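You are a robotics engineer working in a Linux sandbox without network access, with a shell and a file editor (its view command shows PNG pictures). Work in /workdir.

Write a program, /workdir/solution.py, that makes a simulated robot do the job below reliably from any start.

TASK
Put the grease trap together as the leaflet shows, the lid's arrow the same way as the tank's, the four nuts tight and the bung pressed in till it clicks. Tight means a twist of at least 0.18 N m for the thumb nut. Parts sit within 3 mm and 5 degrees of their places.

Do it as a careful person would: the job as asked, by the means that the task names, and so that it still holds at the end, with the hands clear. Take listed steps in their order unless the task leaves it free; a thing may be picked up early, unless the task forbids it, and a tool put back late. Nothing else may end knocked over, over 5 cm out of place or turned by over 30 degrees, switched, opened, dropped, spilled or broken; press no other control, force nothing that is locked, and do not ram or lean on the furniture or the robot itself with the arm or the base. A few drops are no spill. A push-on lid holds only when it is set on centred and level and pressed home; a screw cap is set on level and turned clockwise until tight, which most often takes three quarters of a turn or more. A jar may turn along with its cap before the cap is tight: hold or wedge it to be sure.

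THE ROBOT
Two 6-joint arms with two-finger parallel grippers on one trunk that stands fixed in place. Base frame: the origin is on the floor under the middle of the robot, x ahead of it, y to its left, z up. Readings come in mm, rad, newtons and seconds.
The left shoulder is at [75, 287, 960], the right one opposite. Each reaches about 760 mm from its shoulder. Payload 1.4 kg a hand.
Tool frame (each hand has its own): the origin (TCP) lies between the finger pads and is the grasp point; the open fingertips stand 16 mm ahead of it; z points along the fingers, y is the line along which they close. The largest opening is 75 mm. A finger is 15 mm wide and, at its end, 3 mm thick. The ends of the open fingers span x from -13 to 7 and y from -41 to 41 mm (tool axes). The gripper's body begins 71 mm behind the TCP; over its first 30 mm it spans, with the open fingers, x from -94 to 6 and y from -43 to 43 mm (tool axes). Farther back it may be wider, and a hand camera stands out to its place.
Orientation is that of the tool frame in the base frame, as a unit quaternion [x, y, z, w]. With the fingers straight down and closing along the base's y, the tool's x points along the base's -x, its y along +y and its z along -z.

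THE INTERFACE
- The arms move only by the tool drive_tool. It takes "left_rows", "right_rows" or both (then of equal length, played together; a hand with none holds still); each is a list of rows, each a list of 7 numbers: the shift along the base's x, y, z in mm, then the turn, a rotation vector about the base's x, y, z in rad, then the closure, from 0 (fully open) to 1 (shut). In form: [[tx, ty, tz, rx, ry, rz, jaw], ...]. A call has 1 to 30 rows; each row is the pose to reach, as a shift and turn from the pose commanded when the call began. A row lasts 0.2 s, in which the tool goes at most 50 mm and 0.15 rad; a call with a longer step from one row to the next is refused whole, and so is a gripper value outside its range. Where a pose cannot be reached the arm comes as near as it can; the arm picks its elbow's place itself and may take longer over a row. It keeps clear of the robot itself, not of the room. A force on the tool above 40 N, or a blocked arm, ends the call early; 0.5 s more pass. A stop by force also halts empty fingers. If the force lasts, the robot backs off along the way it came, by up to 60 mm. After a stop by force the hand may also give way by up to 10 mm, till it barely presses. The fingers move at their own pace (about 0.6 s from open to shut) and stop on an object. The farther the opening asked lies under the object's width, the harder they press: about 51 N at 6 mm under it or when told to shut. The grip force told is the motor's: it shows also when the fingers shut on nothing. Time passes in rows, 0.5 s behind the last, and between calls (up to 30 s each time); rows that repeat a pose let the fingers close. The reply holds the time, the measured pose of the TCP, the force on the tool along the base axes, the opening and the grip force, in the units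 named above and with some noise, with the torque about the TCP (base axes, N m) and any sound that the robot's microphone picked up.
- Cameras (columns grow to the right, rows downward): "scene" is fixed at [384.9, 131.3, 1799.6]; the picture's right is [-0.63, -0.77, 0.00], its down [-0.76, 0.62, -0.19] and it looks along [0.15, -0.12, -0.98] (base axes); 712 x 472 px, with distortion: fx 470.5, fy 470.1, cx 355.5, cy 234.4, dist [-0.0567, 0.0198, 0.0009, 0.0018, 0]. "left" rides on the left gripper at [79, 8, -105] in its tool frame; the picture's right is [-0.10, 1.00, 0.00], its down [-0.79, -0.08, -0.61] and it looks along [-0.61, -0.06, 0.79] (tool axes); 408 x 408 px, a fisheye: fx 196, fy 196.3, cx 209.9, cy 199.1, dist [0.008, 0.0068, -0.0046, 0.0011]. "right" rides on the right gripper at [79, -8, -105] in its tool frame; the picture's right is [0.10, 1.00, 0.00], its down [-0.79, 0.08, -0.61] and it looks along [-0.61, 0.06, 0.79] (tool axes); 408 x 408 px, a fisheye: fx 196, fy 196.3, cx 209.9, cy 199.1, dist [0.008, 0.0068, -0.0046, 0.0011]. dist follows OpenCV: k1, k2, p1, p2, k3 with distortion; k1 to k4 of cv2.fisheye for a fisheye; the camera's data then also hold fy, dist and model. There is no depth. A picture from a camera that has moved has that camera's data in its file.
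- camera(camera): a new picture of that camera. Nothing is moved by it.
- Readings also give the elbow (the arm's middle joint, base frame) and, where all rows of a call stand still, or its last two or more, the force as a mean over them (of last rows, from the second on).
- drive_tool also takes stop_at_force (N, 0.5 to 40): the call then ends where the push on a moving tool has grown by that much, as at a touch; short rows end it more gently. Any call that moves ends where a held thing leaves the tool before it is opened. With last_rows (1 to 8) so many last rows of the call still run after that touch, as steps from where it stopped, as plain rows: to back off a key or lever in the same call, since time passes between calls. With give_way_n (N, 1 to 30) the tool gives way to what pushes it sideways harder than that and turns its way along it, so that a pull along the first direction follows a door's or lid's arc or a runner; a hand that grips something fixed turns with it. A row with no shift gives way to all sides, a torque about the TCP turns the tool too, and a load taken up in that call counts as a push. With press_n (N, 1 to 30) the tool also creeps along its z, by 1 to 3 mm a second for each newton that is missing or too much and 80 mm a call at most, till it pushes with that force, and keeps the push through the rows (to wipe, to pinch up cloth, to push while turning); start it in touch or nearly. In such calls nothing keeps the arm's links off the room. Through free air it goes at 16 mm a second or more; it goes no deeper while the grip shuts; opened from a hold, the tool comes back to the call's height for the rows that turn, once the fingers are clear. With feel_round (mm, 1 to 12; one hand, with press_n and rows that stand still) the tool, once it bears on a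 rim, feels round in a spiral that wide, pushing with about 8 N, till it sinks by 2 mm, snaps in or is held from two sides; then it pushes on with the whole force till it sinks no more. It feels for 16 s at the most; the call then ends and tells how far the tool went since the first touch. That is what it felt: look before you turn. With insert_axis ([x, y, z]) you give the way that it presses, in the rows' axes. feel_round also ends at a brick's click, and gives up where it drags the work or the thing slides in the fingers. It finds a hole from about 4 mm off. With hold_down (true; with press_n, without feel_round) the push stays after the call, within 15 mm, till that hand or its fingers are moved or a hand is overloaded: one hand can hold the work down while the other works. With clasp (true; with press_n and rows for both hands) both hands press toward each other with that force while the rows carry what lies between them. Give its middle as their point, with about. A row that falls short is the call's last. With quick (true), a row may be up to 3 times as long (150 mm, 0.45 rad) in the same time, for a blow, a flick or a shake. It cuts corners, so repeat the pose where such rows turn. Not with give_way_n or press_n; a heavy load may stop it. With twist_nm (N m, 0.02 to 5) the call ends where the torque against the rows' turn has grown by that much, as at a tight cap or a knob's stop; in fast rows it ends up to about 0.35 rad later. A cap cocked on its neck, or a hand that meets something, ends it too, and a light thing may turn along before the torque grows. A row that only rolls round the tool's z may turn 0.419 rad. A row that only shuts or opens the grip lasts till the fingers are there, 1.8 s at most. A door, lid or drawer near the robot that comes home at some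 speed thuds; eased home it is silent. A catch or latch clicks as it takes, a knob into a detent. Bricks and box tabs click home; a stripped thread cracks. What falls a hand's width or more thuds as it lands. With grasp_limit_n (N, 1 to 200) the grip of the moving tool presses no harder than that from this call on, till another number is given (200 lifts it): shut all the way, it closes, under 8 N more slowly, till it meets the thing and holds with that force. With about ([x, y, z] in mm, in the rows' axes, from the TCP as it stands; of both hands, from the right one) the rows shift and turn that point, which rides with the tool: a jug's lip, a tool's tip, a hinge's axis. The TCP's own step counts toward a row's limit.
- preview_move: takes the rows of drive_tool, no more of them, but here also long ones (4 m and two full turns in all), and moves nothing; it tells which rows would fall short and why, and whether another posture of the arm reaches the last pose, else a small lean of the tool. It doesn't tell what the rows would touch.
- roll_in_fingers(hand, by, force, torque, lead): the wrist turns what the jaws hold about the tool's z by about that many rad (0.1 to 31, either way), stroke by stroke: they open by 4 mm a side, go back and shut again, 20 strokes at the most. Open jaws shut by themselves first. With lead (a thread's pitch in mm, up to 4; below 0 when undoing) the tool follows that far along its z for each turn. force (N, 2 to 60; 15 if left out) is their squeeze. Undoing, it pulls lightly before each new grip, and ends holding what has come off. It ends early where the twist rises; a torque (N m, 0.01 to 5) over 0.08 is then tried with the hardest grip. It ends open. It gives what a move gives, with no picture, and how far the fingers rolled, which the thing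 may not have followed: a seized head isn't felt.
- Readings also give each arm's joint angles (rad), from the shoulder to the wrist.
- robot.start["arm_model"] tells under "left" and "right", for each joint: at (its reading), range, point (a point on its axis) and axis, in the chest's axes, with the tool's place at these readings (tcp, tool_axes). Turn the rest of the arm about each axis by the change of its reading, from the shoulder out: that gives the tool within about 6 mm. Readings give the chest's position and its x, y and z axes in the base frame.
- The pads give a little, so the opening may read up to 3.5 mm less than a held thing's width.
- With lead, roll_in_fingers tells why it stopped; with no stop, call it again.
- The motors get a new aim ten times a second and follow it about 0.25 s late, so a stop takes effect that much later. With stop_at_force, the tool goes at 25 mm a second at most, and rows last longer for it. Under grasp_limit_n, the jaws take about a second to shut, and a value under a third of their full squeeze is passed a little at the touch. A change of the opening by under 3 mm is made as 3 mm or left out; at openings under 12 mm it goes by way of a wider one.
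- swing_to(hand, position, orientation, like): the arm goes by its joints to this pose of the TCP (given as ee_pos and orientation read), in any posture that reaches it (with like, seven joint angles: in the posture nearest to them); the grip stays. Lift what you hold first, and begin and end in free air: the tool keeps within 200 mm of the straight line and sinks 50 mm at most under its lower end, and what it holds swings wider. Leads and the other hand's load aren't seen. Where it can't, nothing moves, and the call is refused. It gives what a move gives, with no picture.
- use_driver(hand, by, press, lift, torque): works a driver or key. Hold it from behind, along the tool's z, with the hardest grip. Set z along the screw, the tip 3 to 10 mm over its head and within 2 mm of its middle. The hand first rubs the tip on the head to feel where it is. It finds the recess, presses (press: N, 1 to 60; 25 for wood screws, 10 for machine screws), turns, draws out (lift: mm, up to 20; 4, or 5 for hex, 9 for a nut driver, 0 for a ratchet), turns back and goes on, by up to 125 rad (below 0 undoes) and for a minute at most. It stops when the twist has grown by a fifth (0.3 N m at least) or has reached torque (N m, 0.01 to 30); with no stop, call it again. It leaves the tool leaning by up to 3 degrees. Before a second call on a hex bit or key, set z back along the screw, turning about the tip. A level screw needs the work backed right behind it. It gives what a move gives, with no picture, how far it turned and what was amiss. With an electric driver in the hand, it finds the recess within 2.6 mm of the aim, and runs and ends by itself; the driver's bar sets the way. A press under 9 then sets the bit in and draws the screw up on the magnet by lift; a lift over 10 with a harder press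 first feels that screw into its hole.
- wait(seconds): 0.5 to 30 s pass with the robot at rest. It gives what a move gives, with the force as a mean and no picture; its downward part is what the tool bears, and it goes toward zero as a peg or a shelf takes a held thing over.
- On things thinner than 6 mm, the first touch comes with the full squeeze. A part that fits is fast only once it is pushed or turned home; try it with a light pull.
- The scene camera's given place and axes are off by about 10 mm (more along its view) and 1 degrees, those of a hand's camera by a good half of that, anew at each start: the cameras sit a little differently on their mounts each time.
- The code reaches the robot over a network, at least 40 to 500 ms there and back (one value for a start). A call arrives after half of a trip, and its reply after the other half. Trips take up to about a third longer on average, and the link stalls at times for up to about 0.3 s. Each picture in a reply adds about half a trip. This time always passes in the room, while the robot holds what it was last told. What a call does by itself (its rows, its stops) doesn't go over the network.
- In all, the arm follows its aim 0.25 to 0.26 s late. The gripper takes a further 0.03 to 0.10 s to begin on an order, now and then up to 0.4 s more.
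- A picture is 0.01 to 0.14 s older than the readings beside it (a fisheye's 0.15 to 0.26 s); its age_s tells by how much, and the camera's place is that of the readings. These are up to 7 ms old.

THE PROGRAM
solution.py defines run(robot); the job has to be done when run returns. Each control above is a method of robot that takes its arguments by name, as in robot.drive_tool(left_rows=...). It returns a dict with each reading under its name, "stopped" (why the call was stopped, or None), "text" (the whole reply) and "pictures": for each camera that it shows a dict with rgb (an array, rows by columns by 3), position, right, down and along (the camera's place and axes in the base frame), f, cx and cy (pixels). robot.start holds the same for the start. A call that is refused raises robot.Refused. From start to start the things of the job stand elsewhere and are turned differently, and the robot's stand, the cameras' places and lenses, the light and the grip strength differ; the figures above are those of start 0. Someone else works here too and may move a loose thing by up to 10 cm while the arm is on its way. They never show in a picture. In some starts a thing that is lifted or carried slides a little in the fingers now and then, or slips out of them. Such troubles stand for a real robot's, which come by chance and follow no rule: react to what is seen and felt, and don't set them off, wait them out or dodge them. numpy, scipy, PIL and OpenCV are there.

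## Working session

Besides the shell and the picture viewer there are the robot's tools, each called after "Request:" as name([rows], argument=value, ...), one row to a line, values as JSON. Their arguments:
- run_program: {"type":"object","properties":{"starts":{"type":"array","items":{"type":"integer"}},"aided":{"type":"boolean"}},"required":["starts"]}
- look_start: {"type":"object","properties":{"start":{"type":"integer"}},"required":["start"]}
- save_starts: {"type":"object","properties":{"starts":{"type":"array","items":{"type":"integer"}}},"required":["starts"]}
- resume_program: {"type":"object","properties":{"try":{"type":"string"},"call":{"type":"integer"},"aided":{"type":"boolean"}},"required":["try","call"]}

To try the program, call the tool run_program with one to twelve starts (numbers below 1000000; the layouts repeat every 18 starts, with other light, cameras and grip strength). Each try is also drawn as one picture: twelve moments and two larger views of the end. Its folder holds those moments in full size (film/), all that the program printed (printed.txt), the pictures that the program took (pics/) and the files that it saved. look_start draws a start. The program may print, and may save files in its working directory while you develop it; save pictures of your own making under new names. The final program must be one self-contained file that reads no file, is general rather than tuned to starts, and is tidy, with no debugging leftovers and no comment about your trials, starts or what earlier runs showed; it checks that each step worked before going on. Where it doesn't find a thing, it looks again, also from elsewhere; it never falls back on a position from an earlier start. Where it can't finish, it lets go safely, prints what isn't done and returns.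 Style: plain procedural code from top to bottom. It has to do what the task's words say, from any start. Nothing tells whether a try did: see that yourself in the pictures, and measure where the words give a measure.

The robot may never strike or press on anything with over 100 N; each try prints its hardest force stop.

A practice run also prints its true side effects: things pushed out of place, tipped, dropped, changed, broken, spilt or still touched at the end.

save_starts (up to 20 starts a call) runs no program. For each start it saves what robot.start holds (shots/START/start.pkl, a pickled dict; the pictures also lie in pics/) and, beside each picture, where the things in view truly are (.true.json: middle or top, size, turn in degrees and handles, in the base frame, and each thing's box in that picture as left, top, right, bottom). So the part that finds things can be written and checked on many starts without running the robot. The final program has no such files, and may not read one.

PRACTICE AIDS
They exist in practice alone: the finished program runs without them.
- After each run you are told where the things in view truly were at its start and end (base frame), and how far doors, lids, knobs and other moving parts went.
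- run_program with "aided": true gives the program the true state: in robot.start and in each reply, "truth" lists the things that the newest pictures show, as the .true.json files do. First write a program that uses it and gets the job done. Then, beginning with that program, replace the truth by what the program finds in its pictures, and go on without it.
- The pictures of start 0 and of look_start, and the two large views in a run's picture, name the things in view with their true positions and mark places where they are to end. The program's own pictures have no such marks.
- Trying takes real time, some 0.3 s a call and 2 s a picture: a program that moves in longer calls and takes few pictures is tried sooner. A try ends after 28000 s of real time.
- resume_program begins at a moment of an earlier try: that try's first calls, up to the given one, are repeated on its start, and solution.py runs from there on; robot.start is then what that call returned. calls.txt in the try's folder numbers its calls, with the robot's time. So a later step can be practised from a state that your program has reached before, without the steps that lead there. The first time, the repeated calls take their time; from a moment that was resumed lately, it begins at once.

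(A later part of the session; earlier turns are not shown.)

```bash
cd /workdir && cat src/i_steps.py
```

```text
# ---------------------------------------------------------------- bringing the far studs within reach

def drag_tank(k, goal):
    """Pinches stud k and slides that end of the tank till the stud stands at a point."""
    point, scene = np.array([*STUDS[k], STUD_TOP - 4.5]), obstacles()
    options = []
    for hand in HANDS:
        bearing = heading(apply(inverse(where("tank")), shoulder(hand)) - point) + np.pi
        for tilt in range(15, 41, 5):
            grip = grip_at(point, tilt * DEG, bearing)
            ends = (where("tank") @ grip, pose(goal - apply(where("tank"), point)) @ where("tank") @ grip)
            options.append((min(ease(hand, tool, 30, {}, 30) for tool in ends) - .1 * tilt, hand, grip))
    _, hand, grip = max(options, key=lambda option: option[0])
    close_in(hand, "tank", grip, 30, 22)
    set_jaws(hand, 0, HARDEST)
    log("stud", *rd(hand))  #dev
    if not 2 < S.opening[hand] < 9:
        raise Trouble("the stud is not in the fingers")
    grip, force = inverse(where("tank")) @ where(hand), 5
    for _ in range(30):
        at = apply(where("tank"), point)
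        gap = (goal - at) * (1, 1, 0)
        if np.linalg.norm(gap) < 6 or force > 20 or S.opening[hand] < 2:
            break
        tool, before = pose(8 * unit(gap)) @ where("tank") @ grip, apply(where(hand), PAD)
        drive(hand, pressing(hand, [tool] * 2, [force * unit(gap)] * 2, [at] * 2))
        shift, arm = (apply(where(hand), PAD) - before) * (1, 1, 0), np.cross(UP, at - where("tank")[:3, 3])
        slide = np.linalg.solve(np.eye(3) + np.outer(arm, arm) / 100 ** 2, shift)
        guess = pose(where("tank")[:3, 3] + slide, rot_z(arm @ slide / 100 ** 2) @ where("tank")[:3, :3])
        spread = 1 + .3 * np.linalg.norm(shift)
        put("tank", "board", guess, (spread, spread, .5, .005, .005, spread / 120))
        look(hand, *{"tank", "lid"} & {"tank", *riders("tank")}, "board")
        moved = (apply(where("tank"), point) - at) @ unit(gap)
        force += 1.5 if moved < 2 else -1 if moved > 12 else 0
        log("drag", force, shift, moved, gap, *rel("tank", "board"), [truth_of("tank")[k] for k in ("centre", "yaw", "tilt")], *rd(hand))  #dev
    loosen("tank", (1, 1, 0, 0, 0, .5 * DEG))
    let_go(hand, 30, 30)
    watch(hand, "board")
    if np.linalg.norm((goal - apply(where("tank"), point))[:2]) > 12:
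        raise Trouble("the tank does not slide")


def draw_near(k):
    """If no hand can work at far stud k, draws that end of the tank toward the robot."""
    for _ in range(3):
        stud = apply(where("tank"), (*STUDS[k], 0))
        far = min(np.linalg.norm((stud - apply(base_error(hand, S.x), shoulder(hand)))[:2]) for hand in HANDS)
        log("far", k, float(far))  #dev
        if far < 606:
            return
        near = apply(where("tank"), (*STUDS[3 - k], STUD_TOP - 4.5))
        S.drawn_from.setdefault(k, near)
        way = where("tank")[:3, :3] @ unit(np.array([-.3 * np.sign(STUDS[k][0]), -1, 0]))
        drag_tank(3 - k, near + way * ((far - 585) / 1.1 + 4))
    raise Trouble("a far stud stays out of reach")


def push_back(k):
    """Slides the end of the tank that was drawn near back to where it stood."""
    if k in S.drawn_from:
        drag_tank(3 - k, S.drawn_from[k])
        del S.drawn_from[k]


# ---------------------------------------------------------------- the steps of the leaflet

def fit_plate(name):
    """Sets the plate's near corner into its slot, then the far one, and slides it down."""
    def corner_at(y, z, slant):
        return pose((SLOT_X[name], y, z), rot_x(slant * DEG)) @ pose((0, 60.8, 0))

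    goal = pose((SLOT_X[name], 0, TANK_FLOOR))
    styles = [(grip_at((0, y, PLATE_HEIGHT[name] - depth), tilt * DEG, 90 * DEG), .05 * tilt - .15 * y - .4 * depth)
              for tilt in range(15, 46, 5) for y in (0, -15, -30) for depth in (15, 21)]
    hand = take(name, styles, BOTH_WAYS, goal, 105, np.arange(-32, 33, 2) * DEG)
    carry(hand, name, corner_at(-57, FLANGE_TOP + 28, 6))
    line_up(hand, name, corner_at(-57, FLANGE_TOP + 6, 6), .8, .012)
    guide(hand, name, [corner_at(-57, RIB_TOP, 6)], 4)
    jiggle(hand, name, corner_at(-57, RIB_TOP - 1, 6), (0, -60, 0), 2, 2, rows=14)
    guide(hand, name, [corner_at(-60, RIB_TOP - 6, 6), corner_at(-65, RIB_TOP - 6, 6), corner_at(-65, RIB_TOP - 8, 3.5)], 4)
    jiggle(hand, name, corner_at(-64, RIB_TOP - 8, 3), (0, 60, 0), 1.5, 2, rows=14)
    guide(hand, name, [corner_at(-63, RIB_TOP - 12, 0), corner_at(-61, RIB_TOP - 25, 0)], 4)
    watch(hand)
    corners = apply(inverse(where("tank") @ goal) @ where(name), [(0, -60, 0), (0, 60, 0)])
    log("in slot", corners.ravel(), *rd(hand))  #dev
    if abs(corners[:, 0]).max() > 3.3 or corners[:, 2].max() > 80:
        raise Trouble(f"the {name} does not enter its slot")
    short = stop_short(name, tool_for(name, goal), obstacles(name))
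    for force in (0, 2, 4, 6):
        poses = line(where(hand), raised(where(hand), short - off(name, goal)[1]), 7)
        drive(hand, pressing(hand, poses, [-force * UP] * len(poses), [apply(tool, PAD) for tool in poses]))
        watch(hand)
        log("down", short, force, np.array(off(name, goal)), *rd(hand))  #dev
        if off(name, goal)[1] < short + 5:
            break
    else:
        raise Trouble(f"the {name} does not slide down its slot")
    leave_thing(hand, name)
    put(name, "tank", where("tank") @ goal, (.5, .7, 3 + short / 3, .5 * DEG, .5 * DEG, .4 * DEG))
    look_down_on(hand, (SLOT_X[name] - 45, -30, 200))
    check_seat(hand, name, goal)


def fit_strainer(name):
    goal = pose((STRAINER_X, 0, TANK_FLOOR), rot_z(90 * DEG))
    styles = [(grip_at((0, 0, 86.5), tilt * DEG), .05 * tilt) for tilt in range(0, 56, 5)]
    hand = take(name, styles, BOTH_WAYS, goal, 105)
    carry(hand, name, raised(goal, 122))
    line_up(hand, name, raised(goal, 104), 1, .015)
    short = stop_short(name, tool_for(name, goal), obstacles(name))
    for height in (65, short):
        guide(hand, name, [raised(goal, height)], 8)
        watch(hand)
        if off(name, goal)[1] > height + 14:
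            raise Trouble("the strainer does not go into the tank")
    for _ in range(3):
        settle(hand, tool_for(name, raised(goal, short)), .6, 2, .012, local_pose(name)[:3, 3])
        watch(hand)
        if off(name, goal)[0] < 1:
            break
    log(short, *rd(hand))  #dev
    leave_thing(hand, name)
    put(name, "tank", where("tank") @ goal, (2, 2, 3, .5 * DEG, .5 * DEG, 1 * DEG))
    look_down_on(hand, (STRAINER_X + 30, -30, 200))
    check_seat(hand, name, goal)


def fit_pipe(name):
    goal = pose((SPIGOT_X, 0, TANK_FLOOR))
    styles = [(grip_at((0, 0, z), tilt * DEG), .05 * tilt + .4 * (z - 60)) for tilt in range(0, 56, 5) for z in (60, 66, 72)]
    hand = take(name, styles, ALL_ROUND, goal, 105)
    carry(hand, name, raised(goal, 120))
    watch(hand)
    guide(hand, name, [raised(goal, 105), raised(goal, 45)], 8)
    line_up(hand, name, raised(goal, 26), .5, .02)
    guide(hand, name, [raised(goal, 12)], 4)
    for k in range(5):
        watch(hand)
        if off(name, goal)[1] < 16.5:
            break
        jiggle(hand, name, raised(goal, 16), (0, 0, 0), 2, 1.5 + .6 * k, rows=20)
    else:
        raise Trouble("the pipe does not go onto its spigot")
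    guide(hand, name, [raised(goal, -3)], 4)
    drive(hand, pressing(hand, [tool_for(name, goal)] * 2, [-4 * UP] * 2, [where(name)[:3, 3]] * 2))
    watch(hand)
    leave_thing(hand, name)
    check_seat(hand, name, goal, level=3.5)


def stud_depths():
    """How far each stud has entered the lid."""
    return STUD_TOP - apply(inverse(where("tank")) @ where("lid"), np.c_[STUDS, np.zeros(4)])[:, 2]


def thread_lid(hand):
    """Works the slanted lid onto one stud, then onto its neighbour, then onto the other two."""
    def slanted(spot, pitch, roll):
        return pose(np.add(spot, STUD_TOP * UP), rot_y(pitch * DEG) @ rot_x(roll * DEG)) @ pose(np.negative(spot))

    stages = [((*STUDS[0], 0), -1.5, -3, 2, 0), ((*STUDS[1], 0), -1.5, -4, 2, .005), ((0, -74, 0), 0, -2.5, 3, .005)]
    place = raised(slanted(*stages[0][:3]), 4)
    move(hand, tool_for("lid", place), 7)
    watch(hand)
    settle(hand, tool_for("lid", place), .8, 2, .012, apply(local_pose("lid"), stages[0][0]))
    failures = [0, 0, 0]
    while max(failures) < 5:
        depth = stud_depths()
        log("depths", depth, *rel("lid"))  #dev
        if depth.min() > 3.5:
            return
        k = 0 if depth[0] < 3 else 1 if depth[1] < 3 else 2
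        spot, pitch, roll, force, turn = stages[k]
        stray = pose(np.r_[RANDOM.normal(0, 1, 2) * min(failures[k], 1), 0])
        jiggle(hand, "lid", stray @ slanted(spot, pitch, roll), spot, force, 2.5 + .4 * failures[k], turn)
        failures[k] += 1
        watch(hand)
    raise Trouble("the lid does not go over the studs")


def fit_lid(name):
    draw_near(0)
    goal = pose((0, 0, FLANGE_TOP))
    styles = [(grip_at((x * np.cos(bearing), 0, 16), tilt * DEG, bearing), .05 * tilt - .2 * x)
              for tilt in range(0, 61, 5) for x in (0, -12, -24) for bearing in BOTH_WAYS]
    hand = take(name, styles, (0,), goal, 30)
    carry(hand, name, pose((0, -65, STUD_TOP + 16)))
    watch(hand)
    move(hand, leaned_into_reach(hand, tool_for(name, pose((0, 0, STUD_TOP + 14)))), 10)
    thread_lid(hand)
    for _ in range(4):
        jiggle(hand, name, goal, (0, 0, 0), 4, 1, rows=10)
        watch(hand)
        log(stud_depths())  #dev
        if stud_depths().min() > 15.5:
            break
    else:
        raise Trouble("the lid does not come down on the tank")
    leave_thing(hand, name)
    check_seat(hand, name, goal, level=3, height=3)


def stroke_range(hand, name):
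    """The tilt and the first and last bearing of the widest clockwise stroke round a nut on its stud."""
    centre, scene = raised(where(name), FLANGE_TOP + LID_THICKNESS - nut_height(name))[:3, 3], obstacles(name)
    bearings = heading(centre - shoulder(hand)) + np.arange(-70, 71, 5) * DEG
    options = [(-999, 0, 0, 0)]
    for tilt in np.arange(10, 46, 5) * DEG:
        first = None
        for bearing in bearings:
            tool = pose(centre) @ grip_at((0, 0, 11.5), tilt, bearing)
            free = min(reach_margin(hand, tool), reach_margin(hand, raised(tool, 20))) > -2 and hand_room(tool, 40, scene) > 2
            first = None if not free else bearing if first is None else first
            if free:
                options.append((bearing - first - .6 * tilt - 6 * max(tilt - 40 * DEG, 0), tilt, bearing, first))
    _, tilt, first, last = max(options)
    log("stroke", tilt / DEG, (first - bearings[14]) / DEG, (last - bearings[14]) / DEG)  #dev
    if first - last < 20 * DEG:
        raise Trouble(f"the {hand} hand has no room to turn the nut")
    return tilt, first, last


def nut_height(name):
    return (inverse(where("tank")) @ where(name))[2, 3]


def twist(hand, name):
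    """The clockwise torque (N m) on the nut, told by how far the wrist's joints trail their commands."""
    share = np.linalg.solve(arm_jacobian(hand, S.q[hand], where(name)[:3, 3] + 12 * UP), (0, 0, 0, 0, 0, -1))
    return (share * trailing(hand) - abs(share) * FRICTION)[3:] @ STIFFNESS[3:]


def screw_down(hand, name):
    """Runs the nut down with light, quick strokes and tightens it with firm, slow ones."""
    def tool_at(bearing):
        return pose(where(name)[:3, 3]) @ grip_at((0, 0, 11.5), tilt, bearing)

    use(hand)
    tilt, first, last = stroke_range(hand, name)
    travel(hand, raised(tool_at(first), 22), 40)
    watch(hand, "lid", name)
    move(hand, tool_at(first), 8)
    turned, firm = 0, False
    while turned < 12 * 2 * np.pi:
        loosen(name, (0, 0, .5, 0, 0, 0))
        if not watch(hand, "lid", name)[name]:
            raise Trouble("the nut is not on its stud")
        settle(hand, tool_at(first), 2, 2, .04, PAD, 2)
        firm = firm or nut_height(name) < FLANGE_TOP + LID_THICKNESS + .4
        end = max(last, first - 90 * DEG) if firm else last
        poses = [tool_at(b) for b in np.linspace(first, end, int((first - end) / (.1 if firm else .29)) + 2)[1:]]
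        commands = pressing(hand, poses, [-2 * UP] * len(poses), [where(name)[:3, 3]] * len(poses))
        drive(hand, [arm_joints(hand, S.aim[hand])[0]] + commands, [1] * (len(poses) + 1),
              quick=True, grasp_limit_n=40 if firm else 10)
        turned += first - end
        torque = twist(hand, name)
        log("turned", turned / 6.283, firm, float(torque), float(nut_height(name)), np.array(miss(hand, tool_at(end))), *rd(hand)[4:])  #dev
        tell(name)  #dev
        if not in_fingers(hand, name):
            raise Trouble("the nut is not in the fingers")
        if firm and torque > .32:
            if nut_height(name) > FLANGE_TOP + LID_THICKNESS + 2.5:
                raise Trouble("the nut binds before it is down")
            return let_go(hand, 40, 30)
        firm = firm or torque > .09 and nut_height(name) < FLANGE_TOP + LID_THICKNESS + 2
        poses = [tool_at(b) for b in np.linspace(end, first, int((first - end) / .33) + 2)]
        drive(hand, [wanted_joints(hand, poses[0])] + commands_along(hand, poses[1:]), [closure(40)] * len(poses), quick=True)
    raise Trouble("the nut does not get tight")


def fit_nut(k):
    """Sets the handiest free nut on stud k, unless one is there already, and screws it tight."""
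    stud = pose((*STUDS[k], STUD_TOP))
    if k < 2:
        draw_near(k)
    if k not in S.nut_on:
        styles = [(grip_above(4, tilt * DEG), .1 * tilt + max(tilt - 40, 0)) for tilt in (0, 10, 20, 25, 30, 35, 40, 45)]
        free = [nut for nut in NUTS if S.parent[nut] in HANDS] or [nut for nut in NUTS if S.parent[nut] == "board"]
        name = max(free, key=lambda nut: len(free) == 1 or choose_grip(nut, styles, ALL_ROUND, raised(stud, -7), 25)[0])
        hand = take(name, styles, ALL_ROUND, raised(stud, -7), 25)
        carry(hand, name, raised(stud, 22))
        line_up(hand, name, raised(stud, 4), .6, .02, "lid")
        for n in range(5):
            jiggle(hand, name, raised(stud, -1), (0, 0, 0), 1.5, 2 + .4 * n, rows=20)
            watch(hand, "lid")
            level, above, _ = off(name, stud)
            log("on stud", float(level), float(above), *rd(hand))  #dev
            if above < -3.5 or level > 5:
                break
        if not -10 < above < -3.5 or level > 3:
            raise Trouble("the nut does not find its stud")
        S.nut_on[k] = hand, name
        leave_thing(hand, name, 22)
        check_seat(hand, name, stud, level=4)
        checkpoint("nut placed %d" % k)  #dev
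    screw_down(*S.nut_on[k])


def fit_bung(name):
    """Works the bung into its hole and presses harder, step by step, till it snaps in."""
    goal = pose((BUNG_HOLE_X, 0, FLANGE_TOP + LID_THICKNESS - 8))
    styles = [(grip_above(12.5, tilt * DEG), .15 * tilt) for tilt in range(0, 41, 5)]
    hand = take(name, styles, ALL_ROUND, goal, 30)
    carry(hand, name, raised(goal, 32))
    line_up(hand, name, raised(goal, 12), .6, .02, "lid")
    for k in range(5):
        jiggle(hand, name, raised(goal, 7), (0, 0, 0), 3.5, 1.5 + .5 * k, rows=20)
        watch(hand, "lid")
        log("in hole", np.array(off(name, goal)), *rd(hand))  #dev
        if off(name, goal)[1] < 6.3:
            break
    else:
        raise Trouble("the bung does not find its hole")
    for force in range(8, 27, 2):
        drive(hand, pressing(hand, [tool_for(name, goal)] * 2, [-force * UP] * 2, [where(name)[:3, 3]] * 2))
        clicked = bool(S.reply.get("heard"))
        watch(hand, "lid")
        log("press", force, np.array(off(name, goal)), *rd(hand))  #dev
        if clicked or off(name, goal)[2] > 6 * DEG:
            break
    if not clicked and off(name, goal)[1] > 2:
        raise Trouble("the bung does not click in")
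    leave_thing(hand, name, 25)
    check_seat(hand, name, goal, level=4)


# ---------------------------------------------------------------- the job

def find_kit(picture):
    """Finds the board; if the arms hide it, they make way and the scene camera looks again."""
    if find_board(picture):
        return
    for hand in HANDS:
        bearing = SIDE[hand] * 1.2
        tool = pose(shoulder(hand) + rot_z(bearing) @ (230, 0, 120), tool_axes(bearing, 0))
        drive(hand, commands_along(hand, line(where(hand), raised(where(hand), 70), 25)))
        drive(hand, commands_along(hand, arc(hand, where(hand), tool, 25)))
        if find_board(snapshot("scene")):
            return
    raise Trouble("the parts board is not to be seen")


def attempt(what, step, argument):
    """Does a step; after trouble it makes things safe and begins the step again."""
    for _ in range(5):
        try:
            step(argument)
            checkpoint("done " + what)  #dev
            return True
        except Trouble as trouble:
            print(f"{what}: {trouble}")
            log("TROUBLE", what, trouble)  #dev
            checkpoint("trouble " + what)  #dev
        try:
            recover()
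        except Trouble as trouble:
            print(f"{what}: {trouble}")
            log("TROUBLE in recover", what, trouble)  #dev
    return False


def finish():
    """Sets down whatever is still held, where it was taken from, and takes the hand away."""
    hand = S.working
    name = held_by(hand)
    if name:
        place = inverse(where("tank")) @ S.source[name]
        travel(hand, leaned_into_reach(hand, tool_for(name, raised(place, 25))))
        move(hand, leaned_into_reach(hand, tool_for(name, raised(place, -2))), 5)
        put(name, "board", where(name))
        let_go(hand, JAWS[name][0], 50)
    park(hand)


def run(robot):
    steps = [("finding the kit", find_kit, begin(robot)), ("bringing the tank within reach", draw_near, 0),
             *[(name, fit_plate, name) for name in SLOT_X],
             ("strainer", fit_strainer, "strainer"), ("pipe", fit_pipe, "pipe"), ("lid", fit_lid, "lid"),
             ("far left nut", fit_nut, 0), ("sliding the tank's left end back", push_back, 0),
             ("far right nut", fit_nut, 1), ("sliding the tank's right end back", push_back, 1),
             ("near right nut", fit_nut, 2), ("near left nut", fit_nut, 3), ("bung", fit_bung, "bung")]
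    steps = steps[resumed_at(robot, steps):]  #dev
    while steps and attempt(*steps[0]):
        steps.pop(0)
    if S.working:
        attempt("clearing the hands", lambda _: finish(), None)
    print("Not done: " + ", ".join(step[0] for step in steps) if steps else "The grease trap is put together.")
```

```bash
cd /workdir && cat src/a_math.py src/d_things.py src/e_filter.py
```

```text
"""Assembles the grease trap: screen, baffle, weir, strainer, pipe, lid, four thumb nuts, bung.

Lengths are in mm, angles in rad, poses are 4 x 4 matrices.  Every thing is found by fitting the
edges of its known shape to the pictures.  One Kalman filter holds the poses of the things and the
errors of the arms and cameras, so each picture also makes the next move more exact.
"""
import cv2
import numpy as np
from scipy.ndimage import gaussian_filter1d
from scipy.spatial import ConvexHull
from scipy.spatial.transform import Rotation

DEG = np.pi / 180
UP = np.array([0., 0., 1.])
RANDOM = np.random.default_rng(1)


# ---------------------------------------------------------------- poses

def rot_x(a):
    c, s = np.cos(a), np.sin(a)
    return np.array([[1, 0, 0], [0, c, -s], [0, s, c]])


def rot_y(a):
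    c, s = np.cos(a), np.sin(a)
    return np.array([[c, 0, s], [0, 1, 0], [-s, 0, c]])


def rot_z(a):
    c, s = np.cos(a), np.sin(a)
    return np.array([[c, -s, 0], [s, c, 0], [0, 0, 1]])


def pose(p=(0, 0, 0), R=np.eye(3)):
    M = np.eye(4)
    M[:3, :3], M[:3, 3] = R, p
    return M


def inverse(M):
    return pose(-M[:3, :3].T @ M[:3, 3], M[:3, :3].T)


def apply(M, points):
    return np.asarray(points, float) @ M[:3, :3].T + M[:3, 3]


def nudge(v):
    """The pose that shifts by v[:3] and turns by the rotation vector v[3:]."""
    return pose(v[:3], cv2.Rodrigues(np.array(v[3:6], float))[0])


def turn_vector(R):
    return Rotation.from_matrix(R).as_rotvec()


def between(A, B):
    """The nudge, in the axes of A, that takes A to B."""
    M = inverse(A) @ B
    return np.r_[M[:3, 3], turn_vector(M[:3, :3])]


def unit(v):
    return v / (np.linalg.norm(v, axis=-1, keepdims=True) + 1e-12)


def heading(v):
    return np.arctan2(v[1], v[0])


def wrap(a):
    return (a + np.pi) % (2 * np.pi) - np.pi


# ---------------------------------------------------------------- the things of the job
# Each frame has its origin in the middle of the thing's underside; the arrows of tank and lid are +x.

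FLANGE_TOP, STUD_TOP, RIB_TOP, TANK_FLOOR, SPIGOT_TOP, LID_THICKNESS = 114, 132, 109, 18, 38, 6
STUDS = [(-108, 74), (108, 74), (108, -74), (-108, -74)]
SLOT_X = {"screen": -35, "baffle": 10, "weir": 55}
PLATE_HEIGHT = {"screen": 90, "baffle": 92, "weir": 72}
RACK_X = {"screen": 290, "baffle": 190, "weir": 240}
STRAINER_X, SPIGOT_X, BUNG_HOLE_X = -73, 84, 80
NUTS = ["nut 1", "nut 2", "nut 3", "nut 4"]
FACING_FRONT = rot_x(90 * DEG)
LID_LABEL = mark(rectangle(-60.2, 60.2, -60.2, -29.9), LID_THICKNESS, YELLOW)

SHAPES = {
    "board": joined(mark(rectangle(-359.5, 359.5, -139.3, 139.3, 8), 0),
                    shape(solids=[block(rectangle(-360, 360, -140, 140), -12, 0)]),
                    shape(solids=[block(rectangle(x - 8, x + 8, 4, 128), 0, 17) for x in RACK_X.values()])),
    "tank": joined(
        mark(rectangle(-122, 122, -86, 86, 8), FLANGE_TOP),
        rim(rectangle(-107, 107, -62, 62), TANK_FLOOR, FLANGE_TOP, 15),
        walls(107, 62, 122, 86, FLANGE_TOP - 3, FLANGE_TOP),
        walls(107, 62, 109.5, 64.5, 14, FLANGE_TOP - 2),
        shape([outline_edges(rectangle(-109.5, 109.5, -64.5, 64.5), 14, FLANGE_TOP - 3, top=False)],
              [block(rectangle(-108, 108, -63, 63), 14, TANK_FLOOR)]),
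        placed(pose((0, -64.5, 0), FACING_FRONT), mark(rectangle(-60, 60, 58, 88), 0, YELLOW)),
        placed(pose((0, 0, 84), rot_y(-90 * DEG)), prism(circle(19.8), 109.5, 132)),
        placed(pose((0, 0, 60), rot_y(90 * DEG)), prism(circle(16), 109.5, 132, DARK)),
        shape(solids=[block(rectangle(x - 5, x + 5, y - 5, y + 5), TANK_FLOOR, RIB_TOP)
                      for x in SLOT_X.values() for y in (-57, 57)]),
        prism(circle(10.3, SPIGOT_X), TANK_FLOOR, SPIGOT_TOP, bottom=False),
        *[prism(circle(2.9, x, y, 16), FLANGE_TOP, STUD_TOP) for x, y in STUDS]),
    "screen": plate(PLATE_HEIGHT["screen"]),
    "baffle": plate(PLATE_HEIGHT["baffle"], BLUE),
    "weir": plate(PLATE_HEIGHT["weir"], YELLOW),
    "strainer": joined(shape([outline_edges(rectangle(-57.6, 57.6, -28.6, 28.6), 0, 78, rim=2.5)]),
                       rim(rectangle(-55.2, 55.2, -26, 26), 0, 78, 2.5),
                       shape(solids=[block(rectangle(-57.6, 57.6, -28.6, 28.6), 0, 78)]),
                       prism(rectangle(-5.8, 5.8, -25.5, 25.5), 78, 91.5, bottom=False)),
    "pipe": joined(prism(circle(13.9), 0, 80), rim(circle(10.9), 0, 80, 3)),
    "lid": joined(prism(rectangle(-121.8, 121.8, -85.8, 85.8, 8), 0, LID_THICKNESS),
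                  prism(rectangle(-38.5, 38.5, -7.3, 7.3), LID_THICKNESS, 31.6),
                  LID_LABEL,
                  rim(circle(11.3, BUNG_HOLE_X), 0, LID_THICKNESS),
                  *[rim(circle(3.5, x, y, 12), 0, LID_THICKNESS) for x, y in STUDS]),
    "bung": joined(prism(circle(14.7), 8, 10.6, ORANGE), prism(circle(8.8), 10.6, 24),
                   shape(solids=[block(circle(11, sides=12), 0, 8)])),
    **{nut: joined(prism(circle(13.35), 6, 18, RED), mark(circle(2.9, sides=12), 18, DARK),
                   shape(solids=[block(circle(7, sides=12), 0, 6)])) for nut in NUTS},
}

# Where the parts board keeps each part.  This only tells where to look first.
BOARD_PLACE = {"tank": pose((0, 42, 0)), "strainer": pose((215, -75, 0)), "pipe": pose((325, -75, 0)),
               "lid": pose((-262, 0, 0), rot_z(90 * DEG)), "bung": pose((115, -105, 0)),
               **{name: pose((x, 66, 0)) for name, x in RACK_X.items()},
               **{nut: pose((-125 + 60 * k, -105, 0)) for k, nut in enumerate(NUTS)}}
WEIGHT = {"screen": .5, "baffle": .5, "weir": .4, "strainer": 1., "pipe": .3, "lid": 3., "bung": .1,
          **{nut: .1 for nut in NUTS}}  # newtons


# ---------------------------------------------------------------- the arms

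HANDS = ("left", "right")
SIDE = {"left": 1, "right": -1}
JOINT_LOW = np.array([-2.583, -1.535, .035, -1.535, .035, -2.059])
JOINT_HIGH = np.array([3.019, 2.059, 3.054, 1.535, 3.106, 2.059])
STIFFNESS = np.array([80, 80, 80, 10, 10, 10.])  # N m per rad
FRICTION = np.array([5, 15, 14, 9, 8, 8.]) / 1000  # how far a joint trails its command
UPPER_ARM, FOREARM, ELBOW_KINK = 264, np.hypot(245, 60), np.arctan2(60, 245)
FLIP = np.diag([-1., 1, -1])
FULL_OPENING = 75
# A finger, from tip to root: z, outer face, and z, x, y of its slanted far edge; y counts from the pad.
FINGER = np.array([(14.8, 3., 14.8, -2.3, -.4), (6.8, 4.2, 6.8, -11.7, -.1), (-1.2, 5.5, -1.2, -19.7, .3),
                   (-13.2, 7.8, -11.2, -27.8, .7), (-25.2, 12.7, -21.2, -35.9, 1.1),
                   (-37.2, 17.5, -31.2, -44.2, 1.5), (-49.2, 22.2, -41.2, -52.9, 2.)])
FINGER_FRONT = 7.4


def shoulder(hand):
    return np.array([60, 300 * SIDE[hand], 960.])


def arm_chain(hand, q):
    """The tool's pose, and a point on and the direction of each joint's axis."""
    s = SIDE[hand]
    R0 = rot_z(-s * q[0])
    R1 = R0 @ rot_y(q[1])
    R2 = R1 @ rot_y(q[2] - np.pi / 2)
    R3 = R2 @ rot_y(q[3] - np.pi / 2)
    R4 = R3 @ rot_x(s * (q[4] - np.pi / 2))
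    R5 = R4 @ rot_z(s * q[5])
    points = np.cumsum([shoulder(hand), R0 @ (20, 0, 0), R1 @ (0, 0, UPPER_ARM), R2 @ (245, 0, 60),
                        R3 @ (0, 0, -74), np.zeros(3)], axis=0)
    axes = np.array([-s * UP, R0[:, 1], R0[:, 1], R0[:, 1], s * R3[:, 0], s * R4[:, 2]])
    return pose(points[5] + R5 @ (-44, 0, -166.3), R5 @ FLIP), points, axes


def arm_jacobian(hand, q, point=None):
    """Shift of a point (the TCP if none) and turn of the tool for each joint's turn, in base axes."""
    tool, points, axes = arm_chain(hand, q)
    return np.hstack([np.cross(axes, (tool[:3, 3] if point is None else point) - points), axes]).T


def arm_joints(hand, tool, least_bend=0.):
    """The joint angles for a tool pose, and how far the arm must stretch (516 at the most)."""
    s = SIDE[hand]
    wrist = apply(tool, (-44, 0, -166.3)) - shoulder(hand)
    bearing = heading(wrist)
    M = rot_z(-bearing) @ tool[:3, :3] @ FLIP
    pitch = np.arctan2(M[0, 2], M[2, 2])
    x, z = np.hypot(wrist[0], wrist[1]) - 20 + 74 * np.sin(pitch), wrist[2] + 74 * np.cos(pitch)
    stretch = np.hypot(x, z)
    cosine = (stretch ** 2 - UPPER_ARM ** 2 - FOREARM ** 2) / (2 * UPPER_ARM * FOREARM)
    bend = np.arccos(np.clip(cosine, -1, np.cos(least_bend)))
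    lift = np.arctan2(x, z) - np.arctan2(FOREARM * np.sin(bend), UPPER_ARM + FOREARM * np.cos(bend))
    return np.array([-s * bearing, lift, bend + ELBOW_KINK, pitch + np.pi - lift - bend - ELBOW_KINK,
                     np.pi / 2 - s * np.arcsin(np.clip(M[1, 2], -1, 1)), s * np.arctan2(M[1, 0], M[1, 1])]), stretch


def own_weight_torque(hand, q):
    tool, points, axes = arm_chain(hand, q)
    middles = np.vstack([points[0], (points[1:4] + points[2:5]) / 2, points[5], apply(tool, (-44, 0, -90))])
    weights = np.array([0, 14.4, 9.8, 4.6, 3.9, 7.8]) / 1000
    levers = np.triu(np.ones((6, 6))) * weights @ middles - points * np.cumsum(weights[::-1])[::-1, None]
    return (np.cross(levers, -UP) * axes).sum(1)


def tool_axes(bearing, tilt):
    """Fingers tilted from straight down toward the bearing, closing level, with the camera behind."""
    return rot_z(bearing) @ rot_y(-tilt) @ FLIP


def finger_outline(opening):
    """The fingers' edges as the hand's camera sees them."""
    edges, front = [], np.array([1., 0, 0])
    for s in (1, -1):
        out = np.array([0, s, 0.])
        outer = np.c_[np.full(7, FINGER_FRONT), s * (opening / 2 + FINGER[:, 1]), FINGER[:, 0]]
        far = np.c_[FINGER[:, 3], s * (opening / 2 + FINGER[:, 4]), FINGER[:, 2]]
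        tip = np.array([FINGER_FRONT, far[0, 1], far[0, 2]])
        edges += [edge(a, b, front, out, 9, 9, PRINTED, ANY) for a, b in zip([tip, *outer], outer)]
        edges += [edge(a, b, -out, -front, 9, 9, PRINTED, ANY) for a, b in zip([tip, *far[:-2]], far)]
    return shape(edges)


def gripper_solids(opening):
    """What hides things from the hand's own camera, a little grown."""
    solids = [block(rectangle(-100, 11, -50, 50), -200, -62), block(rectangle(-100, 11, -62, 62), -75, -56)]
    sections = [(17, 4.5, -4), (-13, 9.5, -32), (-56, 27, -72)]
    for s in (1, -1):
        for pair in zip(sections, sections[1:]):
            solids.append(hull([(x, s * (opening / 2 + y), z) for z, thick, far in pair
                                for x in (far, 9) for y in (-1, thick)]))
    return solids


def spread_points(corners, step):
    """Points about `step` apart on all lines between the given corners."""
    corners = np.array(corners, float)
    return np.vstack([np.linspace(a, b, int(np.linalg.norm(b - a) / step) + 2)
                      for k, a in enumerate(corners) for b in corners[:k]])


def finger_points():
    points = []
    for z in np.r_[16:-30:-3.5, -30:-72:-7]:
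        far = np.interp(-z, np.r_[-FINGER[:, 2], 62], np.r_[FINGER[:, 3], -90])
        thick = np.interp(-z, -FINGER[:, 0], FINGER[:, 1])
        points += [(x, y, z) for x in np.linspace(far, FINGER_FRONT, 5) for y in (0, thick)]
    return np.array(points)


def body_points():
    """Points on the gripper's body, its motors, the camera and the camera's rod."""
    ring = circle(1, sides=10)
    camera = [(x, y, z) for x in (72, 86, 100) for y in np.linspace(-22, 22, 6) for z in (-100, -114, -128)]
    return np.vstack([spread_points([(x, y, z) for x in (-94, 6) for y in (-43, 43)], 9) for z in (-71, -101)]
                     + [np.c_[ring * r + (-44, 0), np.full(10, z)] for r, z in ((31, -125), (40, -150), (45, -185))]
                     + [camera, np.linspace((-15, 0, -122), (75, 0, -112), 12)])


FINGER_POINTS, BODY_POINTS = finger_points(), body_points()


# ---------------------------------------------------------------- what is known, and how well

class S:
    """The state of the run."""


ARM_SIGMA = {"base": np.array([13, 13, 10, .015, .015, .015]), "offset": np.full(6, .05), "gain": np.full(6, .008),
             "sag": np.array([.01, 3, 4, 8, 8, .01]) / 1000, "backlash": np.full(6, .0015),
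             "play": np.array([1, 1, 1.3, 2, 2.5, 2.5]) / 1000, "tool": np.array([1, 1, 2, .008, .008, .001]),
             "mount": np.array([4, 4, 6.5, .008, .008, .008])}
MIDDLE_JOINTS = np.array([0, .6, 1.3, .7, 1.57, 0])
SLOTS = {key: slice(6 * k, 6 * k + 6) for k, key in enumerate(
    [(hand, what) for hand in HANDS for what in ARM_SIGMA] + ["scene", *SHAPES])}
ON_SUPPORT = (2, 2, .3, .2 * DEG, .2 * DEG, 1 * DEG)


class Trouble(Exception):
    """A step did not work; the text says what went wrong."""


def reset_slot(key, sigma):
    k = SLOTS[key]
    S.x[k], S.cov[k, :], S.cov[:, k] = 0, 0, 0
    S.cov[k, k] = np.diag(np.square(sigma))


def take_reply(reply):
    """Notes the readings; the play of a joint that has moved is less well known."""
    S.reply = reply
    for hand in HANDS:
        read = pose(reply[hand + "_ee_pos"], Rotation.from_quat(reply[hand + "_orientation"]).as_matrix())
        q = np.array(reply[hand + "_joint angles"])[[0, 1, 3, 4, 5, 6]]
        tool = arm_chain(hand, q)[0]
        trust = np.array([8, 8, 8, 1200, 1200, 1200.])
        gap = np.r_[read[:3, 3] - tool[:3, 3], turn_vector(read[:3, :3] @ tool[:3, :3].T)] * trust
        J = arm_jacobian(hand, q) * trust[:, None]
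        q = q + np.linalg.solve(J.T @ J + 1000. ** 2 * np.eye(6), J.T @ gap)
        k, keep = SLOTS[hand, "play"], np.exp(-np.maximum(abs(q - S.q.get(hand, q)) - .001, 0) / .1)
        S.x[k] *= keep
        S.cov[k, :] *= keep[:, None]
        S.cov[:, k] *= keep
        S.cov[k, k] += np.diag((1 - keep ** 2) * ARM_SIGMA["play"] ** 2)
        S.q[hand], S.opening[hand] = q, reply[hand + "_opening"]
        S.read[hand] = read
        S.aim.setdefault(hand, read)
        S.way[hand] = np.tanh(trailing(hand) / .003)


def held_by(hand):
    return next((name for name, parent in S.parent.items() if parent == hand), None)


def load_torque(hand, q):
    """Joint torques (N m) from the weight of what the hand carries."""
    name = held_by(hand)
    if name is None:
        return np.zeros(6)
    middle = apply(arm_chain(hand, q)[0], local_pose(name)[:3, 3])
    return -WEIGHT[name] / 1000 * arm_jacobian(hand, q, middle)[2]


def trailing(hand):
    """How far each joint trails its command, beyond what the load explains."""
    return arm_joints(hand, S.aim[hand])[0] - S.q[hand] + load_torque(hand, S.q[hand]) / STIFFNESS


def joint_error(hand, q, x, way):
    """How far the true joint angles lie from the readings q, each joint having come its way (-1 to 1)."""
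    offset, gain, sag, backlash, play = (x[SLOTS[hand, k]] for k in ("offset", "gain", "sag", "backlash", "play"))
    torque = own_weight_torque(hand, q) + load_torque(hand, q)
    return offset + gain * (q - MIDDLE_JOINTS) + sag * torque + backlash * way + play


def base_error(hand, x):
    return pose(shoulder(hand)) @ nudge(x[SLOTS[hand, "base"]]) @ pose(-shoulder(hand))


def true_joints(hand, tool):
    """The true joint angles and the arm's stretch for a true pose of the tool."""
    tool = inverse(base_error(hand, S.x)) @ tool @ inverse(nudge(S.x[SLOTS[hand, "tool"]]))
    return arm_joints(hand, tool, .26)


def local_pose(name, x=None):
    return S.base[name] @ nudge((S.x if x is None else x)[SLOTS[name]])


def where(name, x=None):
    """The true pose, in the base frame, of a thing or of a hand's tool."""
    x = S.x if x is None else x
    if name in HANDS:
        q = S.q[name] + joint_error(name, S.q[name], x, S.way[name])
        return base_error(name, x) @ arm_chain(name, q)[0] @ nudge(x[SLOTS[name, "tool"]])
    parent = S.parent[name]
    return local_pose(name, x) if parent is None else where(parent, x) @ local_pose(name, x)


def camera_at(camera, x=None):
    x = S.x if x is None else x
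    if camera == "scene":
        return S.base["scene"] @ nudge(x[SLOTS["scene"]])
    return where(camera, x) @ S.base[camera] @ nudge(x[SLOTS[camera, "mount"]])


def put(name, parent, world_pose, sigma=ON_SUPPORT):
    """Notes that a thing now stands on, or is held by, the parent."""
    base = world_pose if parent is None else inverse(where(parent)) @ world_pose
    S.parent[name], S.base[name] = parent, base
    reset_slot(name, sigma)


def loosen(name, sigma, frame=np.eye(4)):
    """Allows that a thing has shifted since it was last seen; sigma is meant in the given frame of the thing."""
    R = frame[:3, :3]
    A = np.block([[R, np.cross(frame[:3, 3], R.T).T], [np.zeros((3, 3)), R]]) * sigma
    S.cov[SLOTS[name], SLOTS[name]] += A @ A.T


def linearise(camera, name, x):
    """The pose of a thing in a camera's frame, and how it changes with the state."""
    keys, link = ["scene"] if camera == "scene" else [(camera, what) for what in ARM_SIGMA], name
    while link is not None:
        keys += [(link, what) for what in ARM_SIGMA] if link in HANDS else [link]
        link = S.parent.get(link)
    seen = inverse(camera_at(camera, x)) @ where(name, x)
    H = np.zeros((6, len(x)))
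    for i in {i for key in keys for i in range(SLOTS[key].start, SLOTS[key].stop)}:
        shifted = x.copy()
        shifted[i] += 1e-5
        H[:, i] = between(seen, inverse(camera_at(camera, shifted)) @ where(name, shifted)) / 1e-5
    return seen, H


def absorb(camera, name, fit, seen, H):
    """Kalman update by one fit, which is never trusted beyond a small floor."""
    floor = np.diag(np.square([.25, .25, .25, .002, .002, .002]))
    soften = np.linalg.inv(np.eye(6) + fit["information"] @ floor)
    information, pull = soften @ fit["information"], soften @ fit["pull"]
    x = S.x
    for again in (True, False):
        gain = S.cov @ H.T @ np.linalg.inv(np.eye(6) + information @ H @ S.cov @ H.T)
        away = between(seen, fit["pose"])
        x = S.x + gain @ (information @ (away + H @ (x - S.x)) + pull)
        if not again or np.linalg.norm(away[3:]) < .02:
            break
        seen, H = linearise(camera, name, x)
    S.x, S.cov = x, S.cov - gain @ information @ H @ S.cov
    S.cov = (S.cov + S.cov.T) / 2


# ---------------------------------------------------------------- looking

def snapshot(camera):
    """A picture; if a hand's camera has crept on since the last readings, another one after a pause."""
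    for _ in range(3):
        picture = {**S.robot.camera(camera=camera)["pictures"][camera], "camera": camera}
        if camera == "scene":
            break
        mount = inverse(S.read[camera]) @ camera_pose(picture)
        crept = np.linalg.norm(between(S.mount[camera], mount) * (1, 1, 1, 200, 200, 200))
        S.mount[camera] = S.mount[camera] @ nudge(between(S.mount[camera], mount) * (.3 if crept < 2.5 else .05))
        if crept < 1.6:
            break
        log("crept", float(crept))  #dev
        take_reply(S.robot.wait(seconds=.5))
    return picture


def blockers(camera, skip):
    """The solids, in the camera's frame, of the hand and of all things but the skipped ones."""
    eye = camera_at(camera)
    solids = [planes @ inverse(where(name)) @ eye for name in S.parent if name not in skip
              for planes in SHAPES[name]["solids"]]
    if camera in HANDS and camera not in skip:
        solids += [planes @ inverse(where(camera)) @ eye for planes in gripper_solids(S.opening[camera])]
    return solids


def try_fit(picture, name, part=None, skip=()):
    """Fits a thing where it is expected, without yet believing the result."""
    camera = picture["camera"]
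    seen, H = linearise(camera, name, S.x)
    cov = H @ S.cov @ H.T + np.diag(np.square([.3, .3, .3, .002, .002, .002]))
    fit = fit_shape(picture, part or SHAPES[name], seen, cov, blockers(camera, (name, *skip)))
    return fit, seen, H


def see(picture, name, part=None, skip=(), least=.55):
    """Updates the state from a thing in a picture.  True if it is there, None if it could not show."""
    fit, seen, H = try_fit(picture, name, part, skip)
    if fit is None:
        return None
    if fit["match"] < least:
        return False
    absorb(picture["camera"], name, fit, seen, H)
    return True


def see_fingers(picture):
    hand = picture["camera"]
    return see(picture, hand, finger_outline(S.opening[hand]), skip=SHAPES)


def look(hand, *names):
    """Takes a picture with a hand's camera and fits the named things; tells which were found."""
    picture = snapshot(hand)
    found = {name: see(picture, name) for name in names}
    if held_by(hand) is None and S.opening[hand] > 35 and S.finger_looks[hand] < 6:
        S.finger_looks[hand] += bool(see_fingers(picture))
    S.picture = picture
    return found
```

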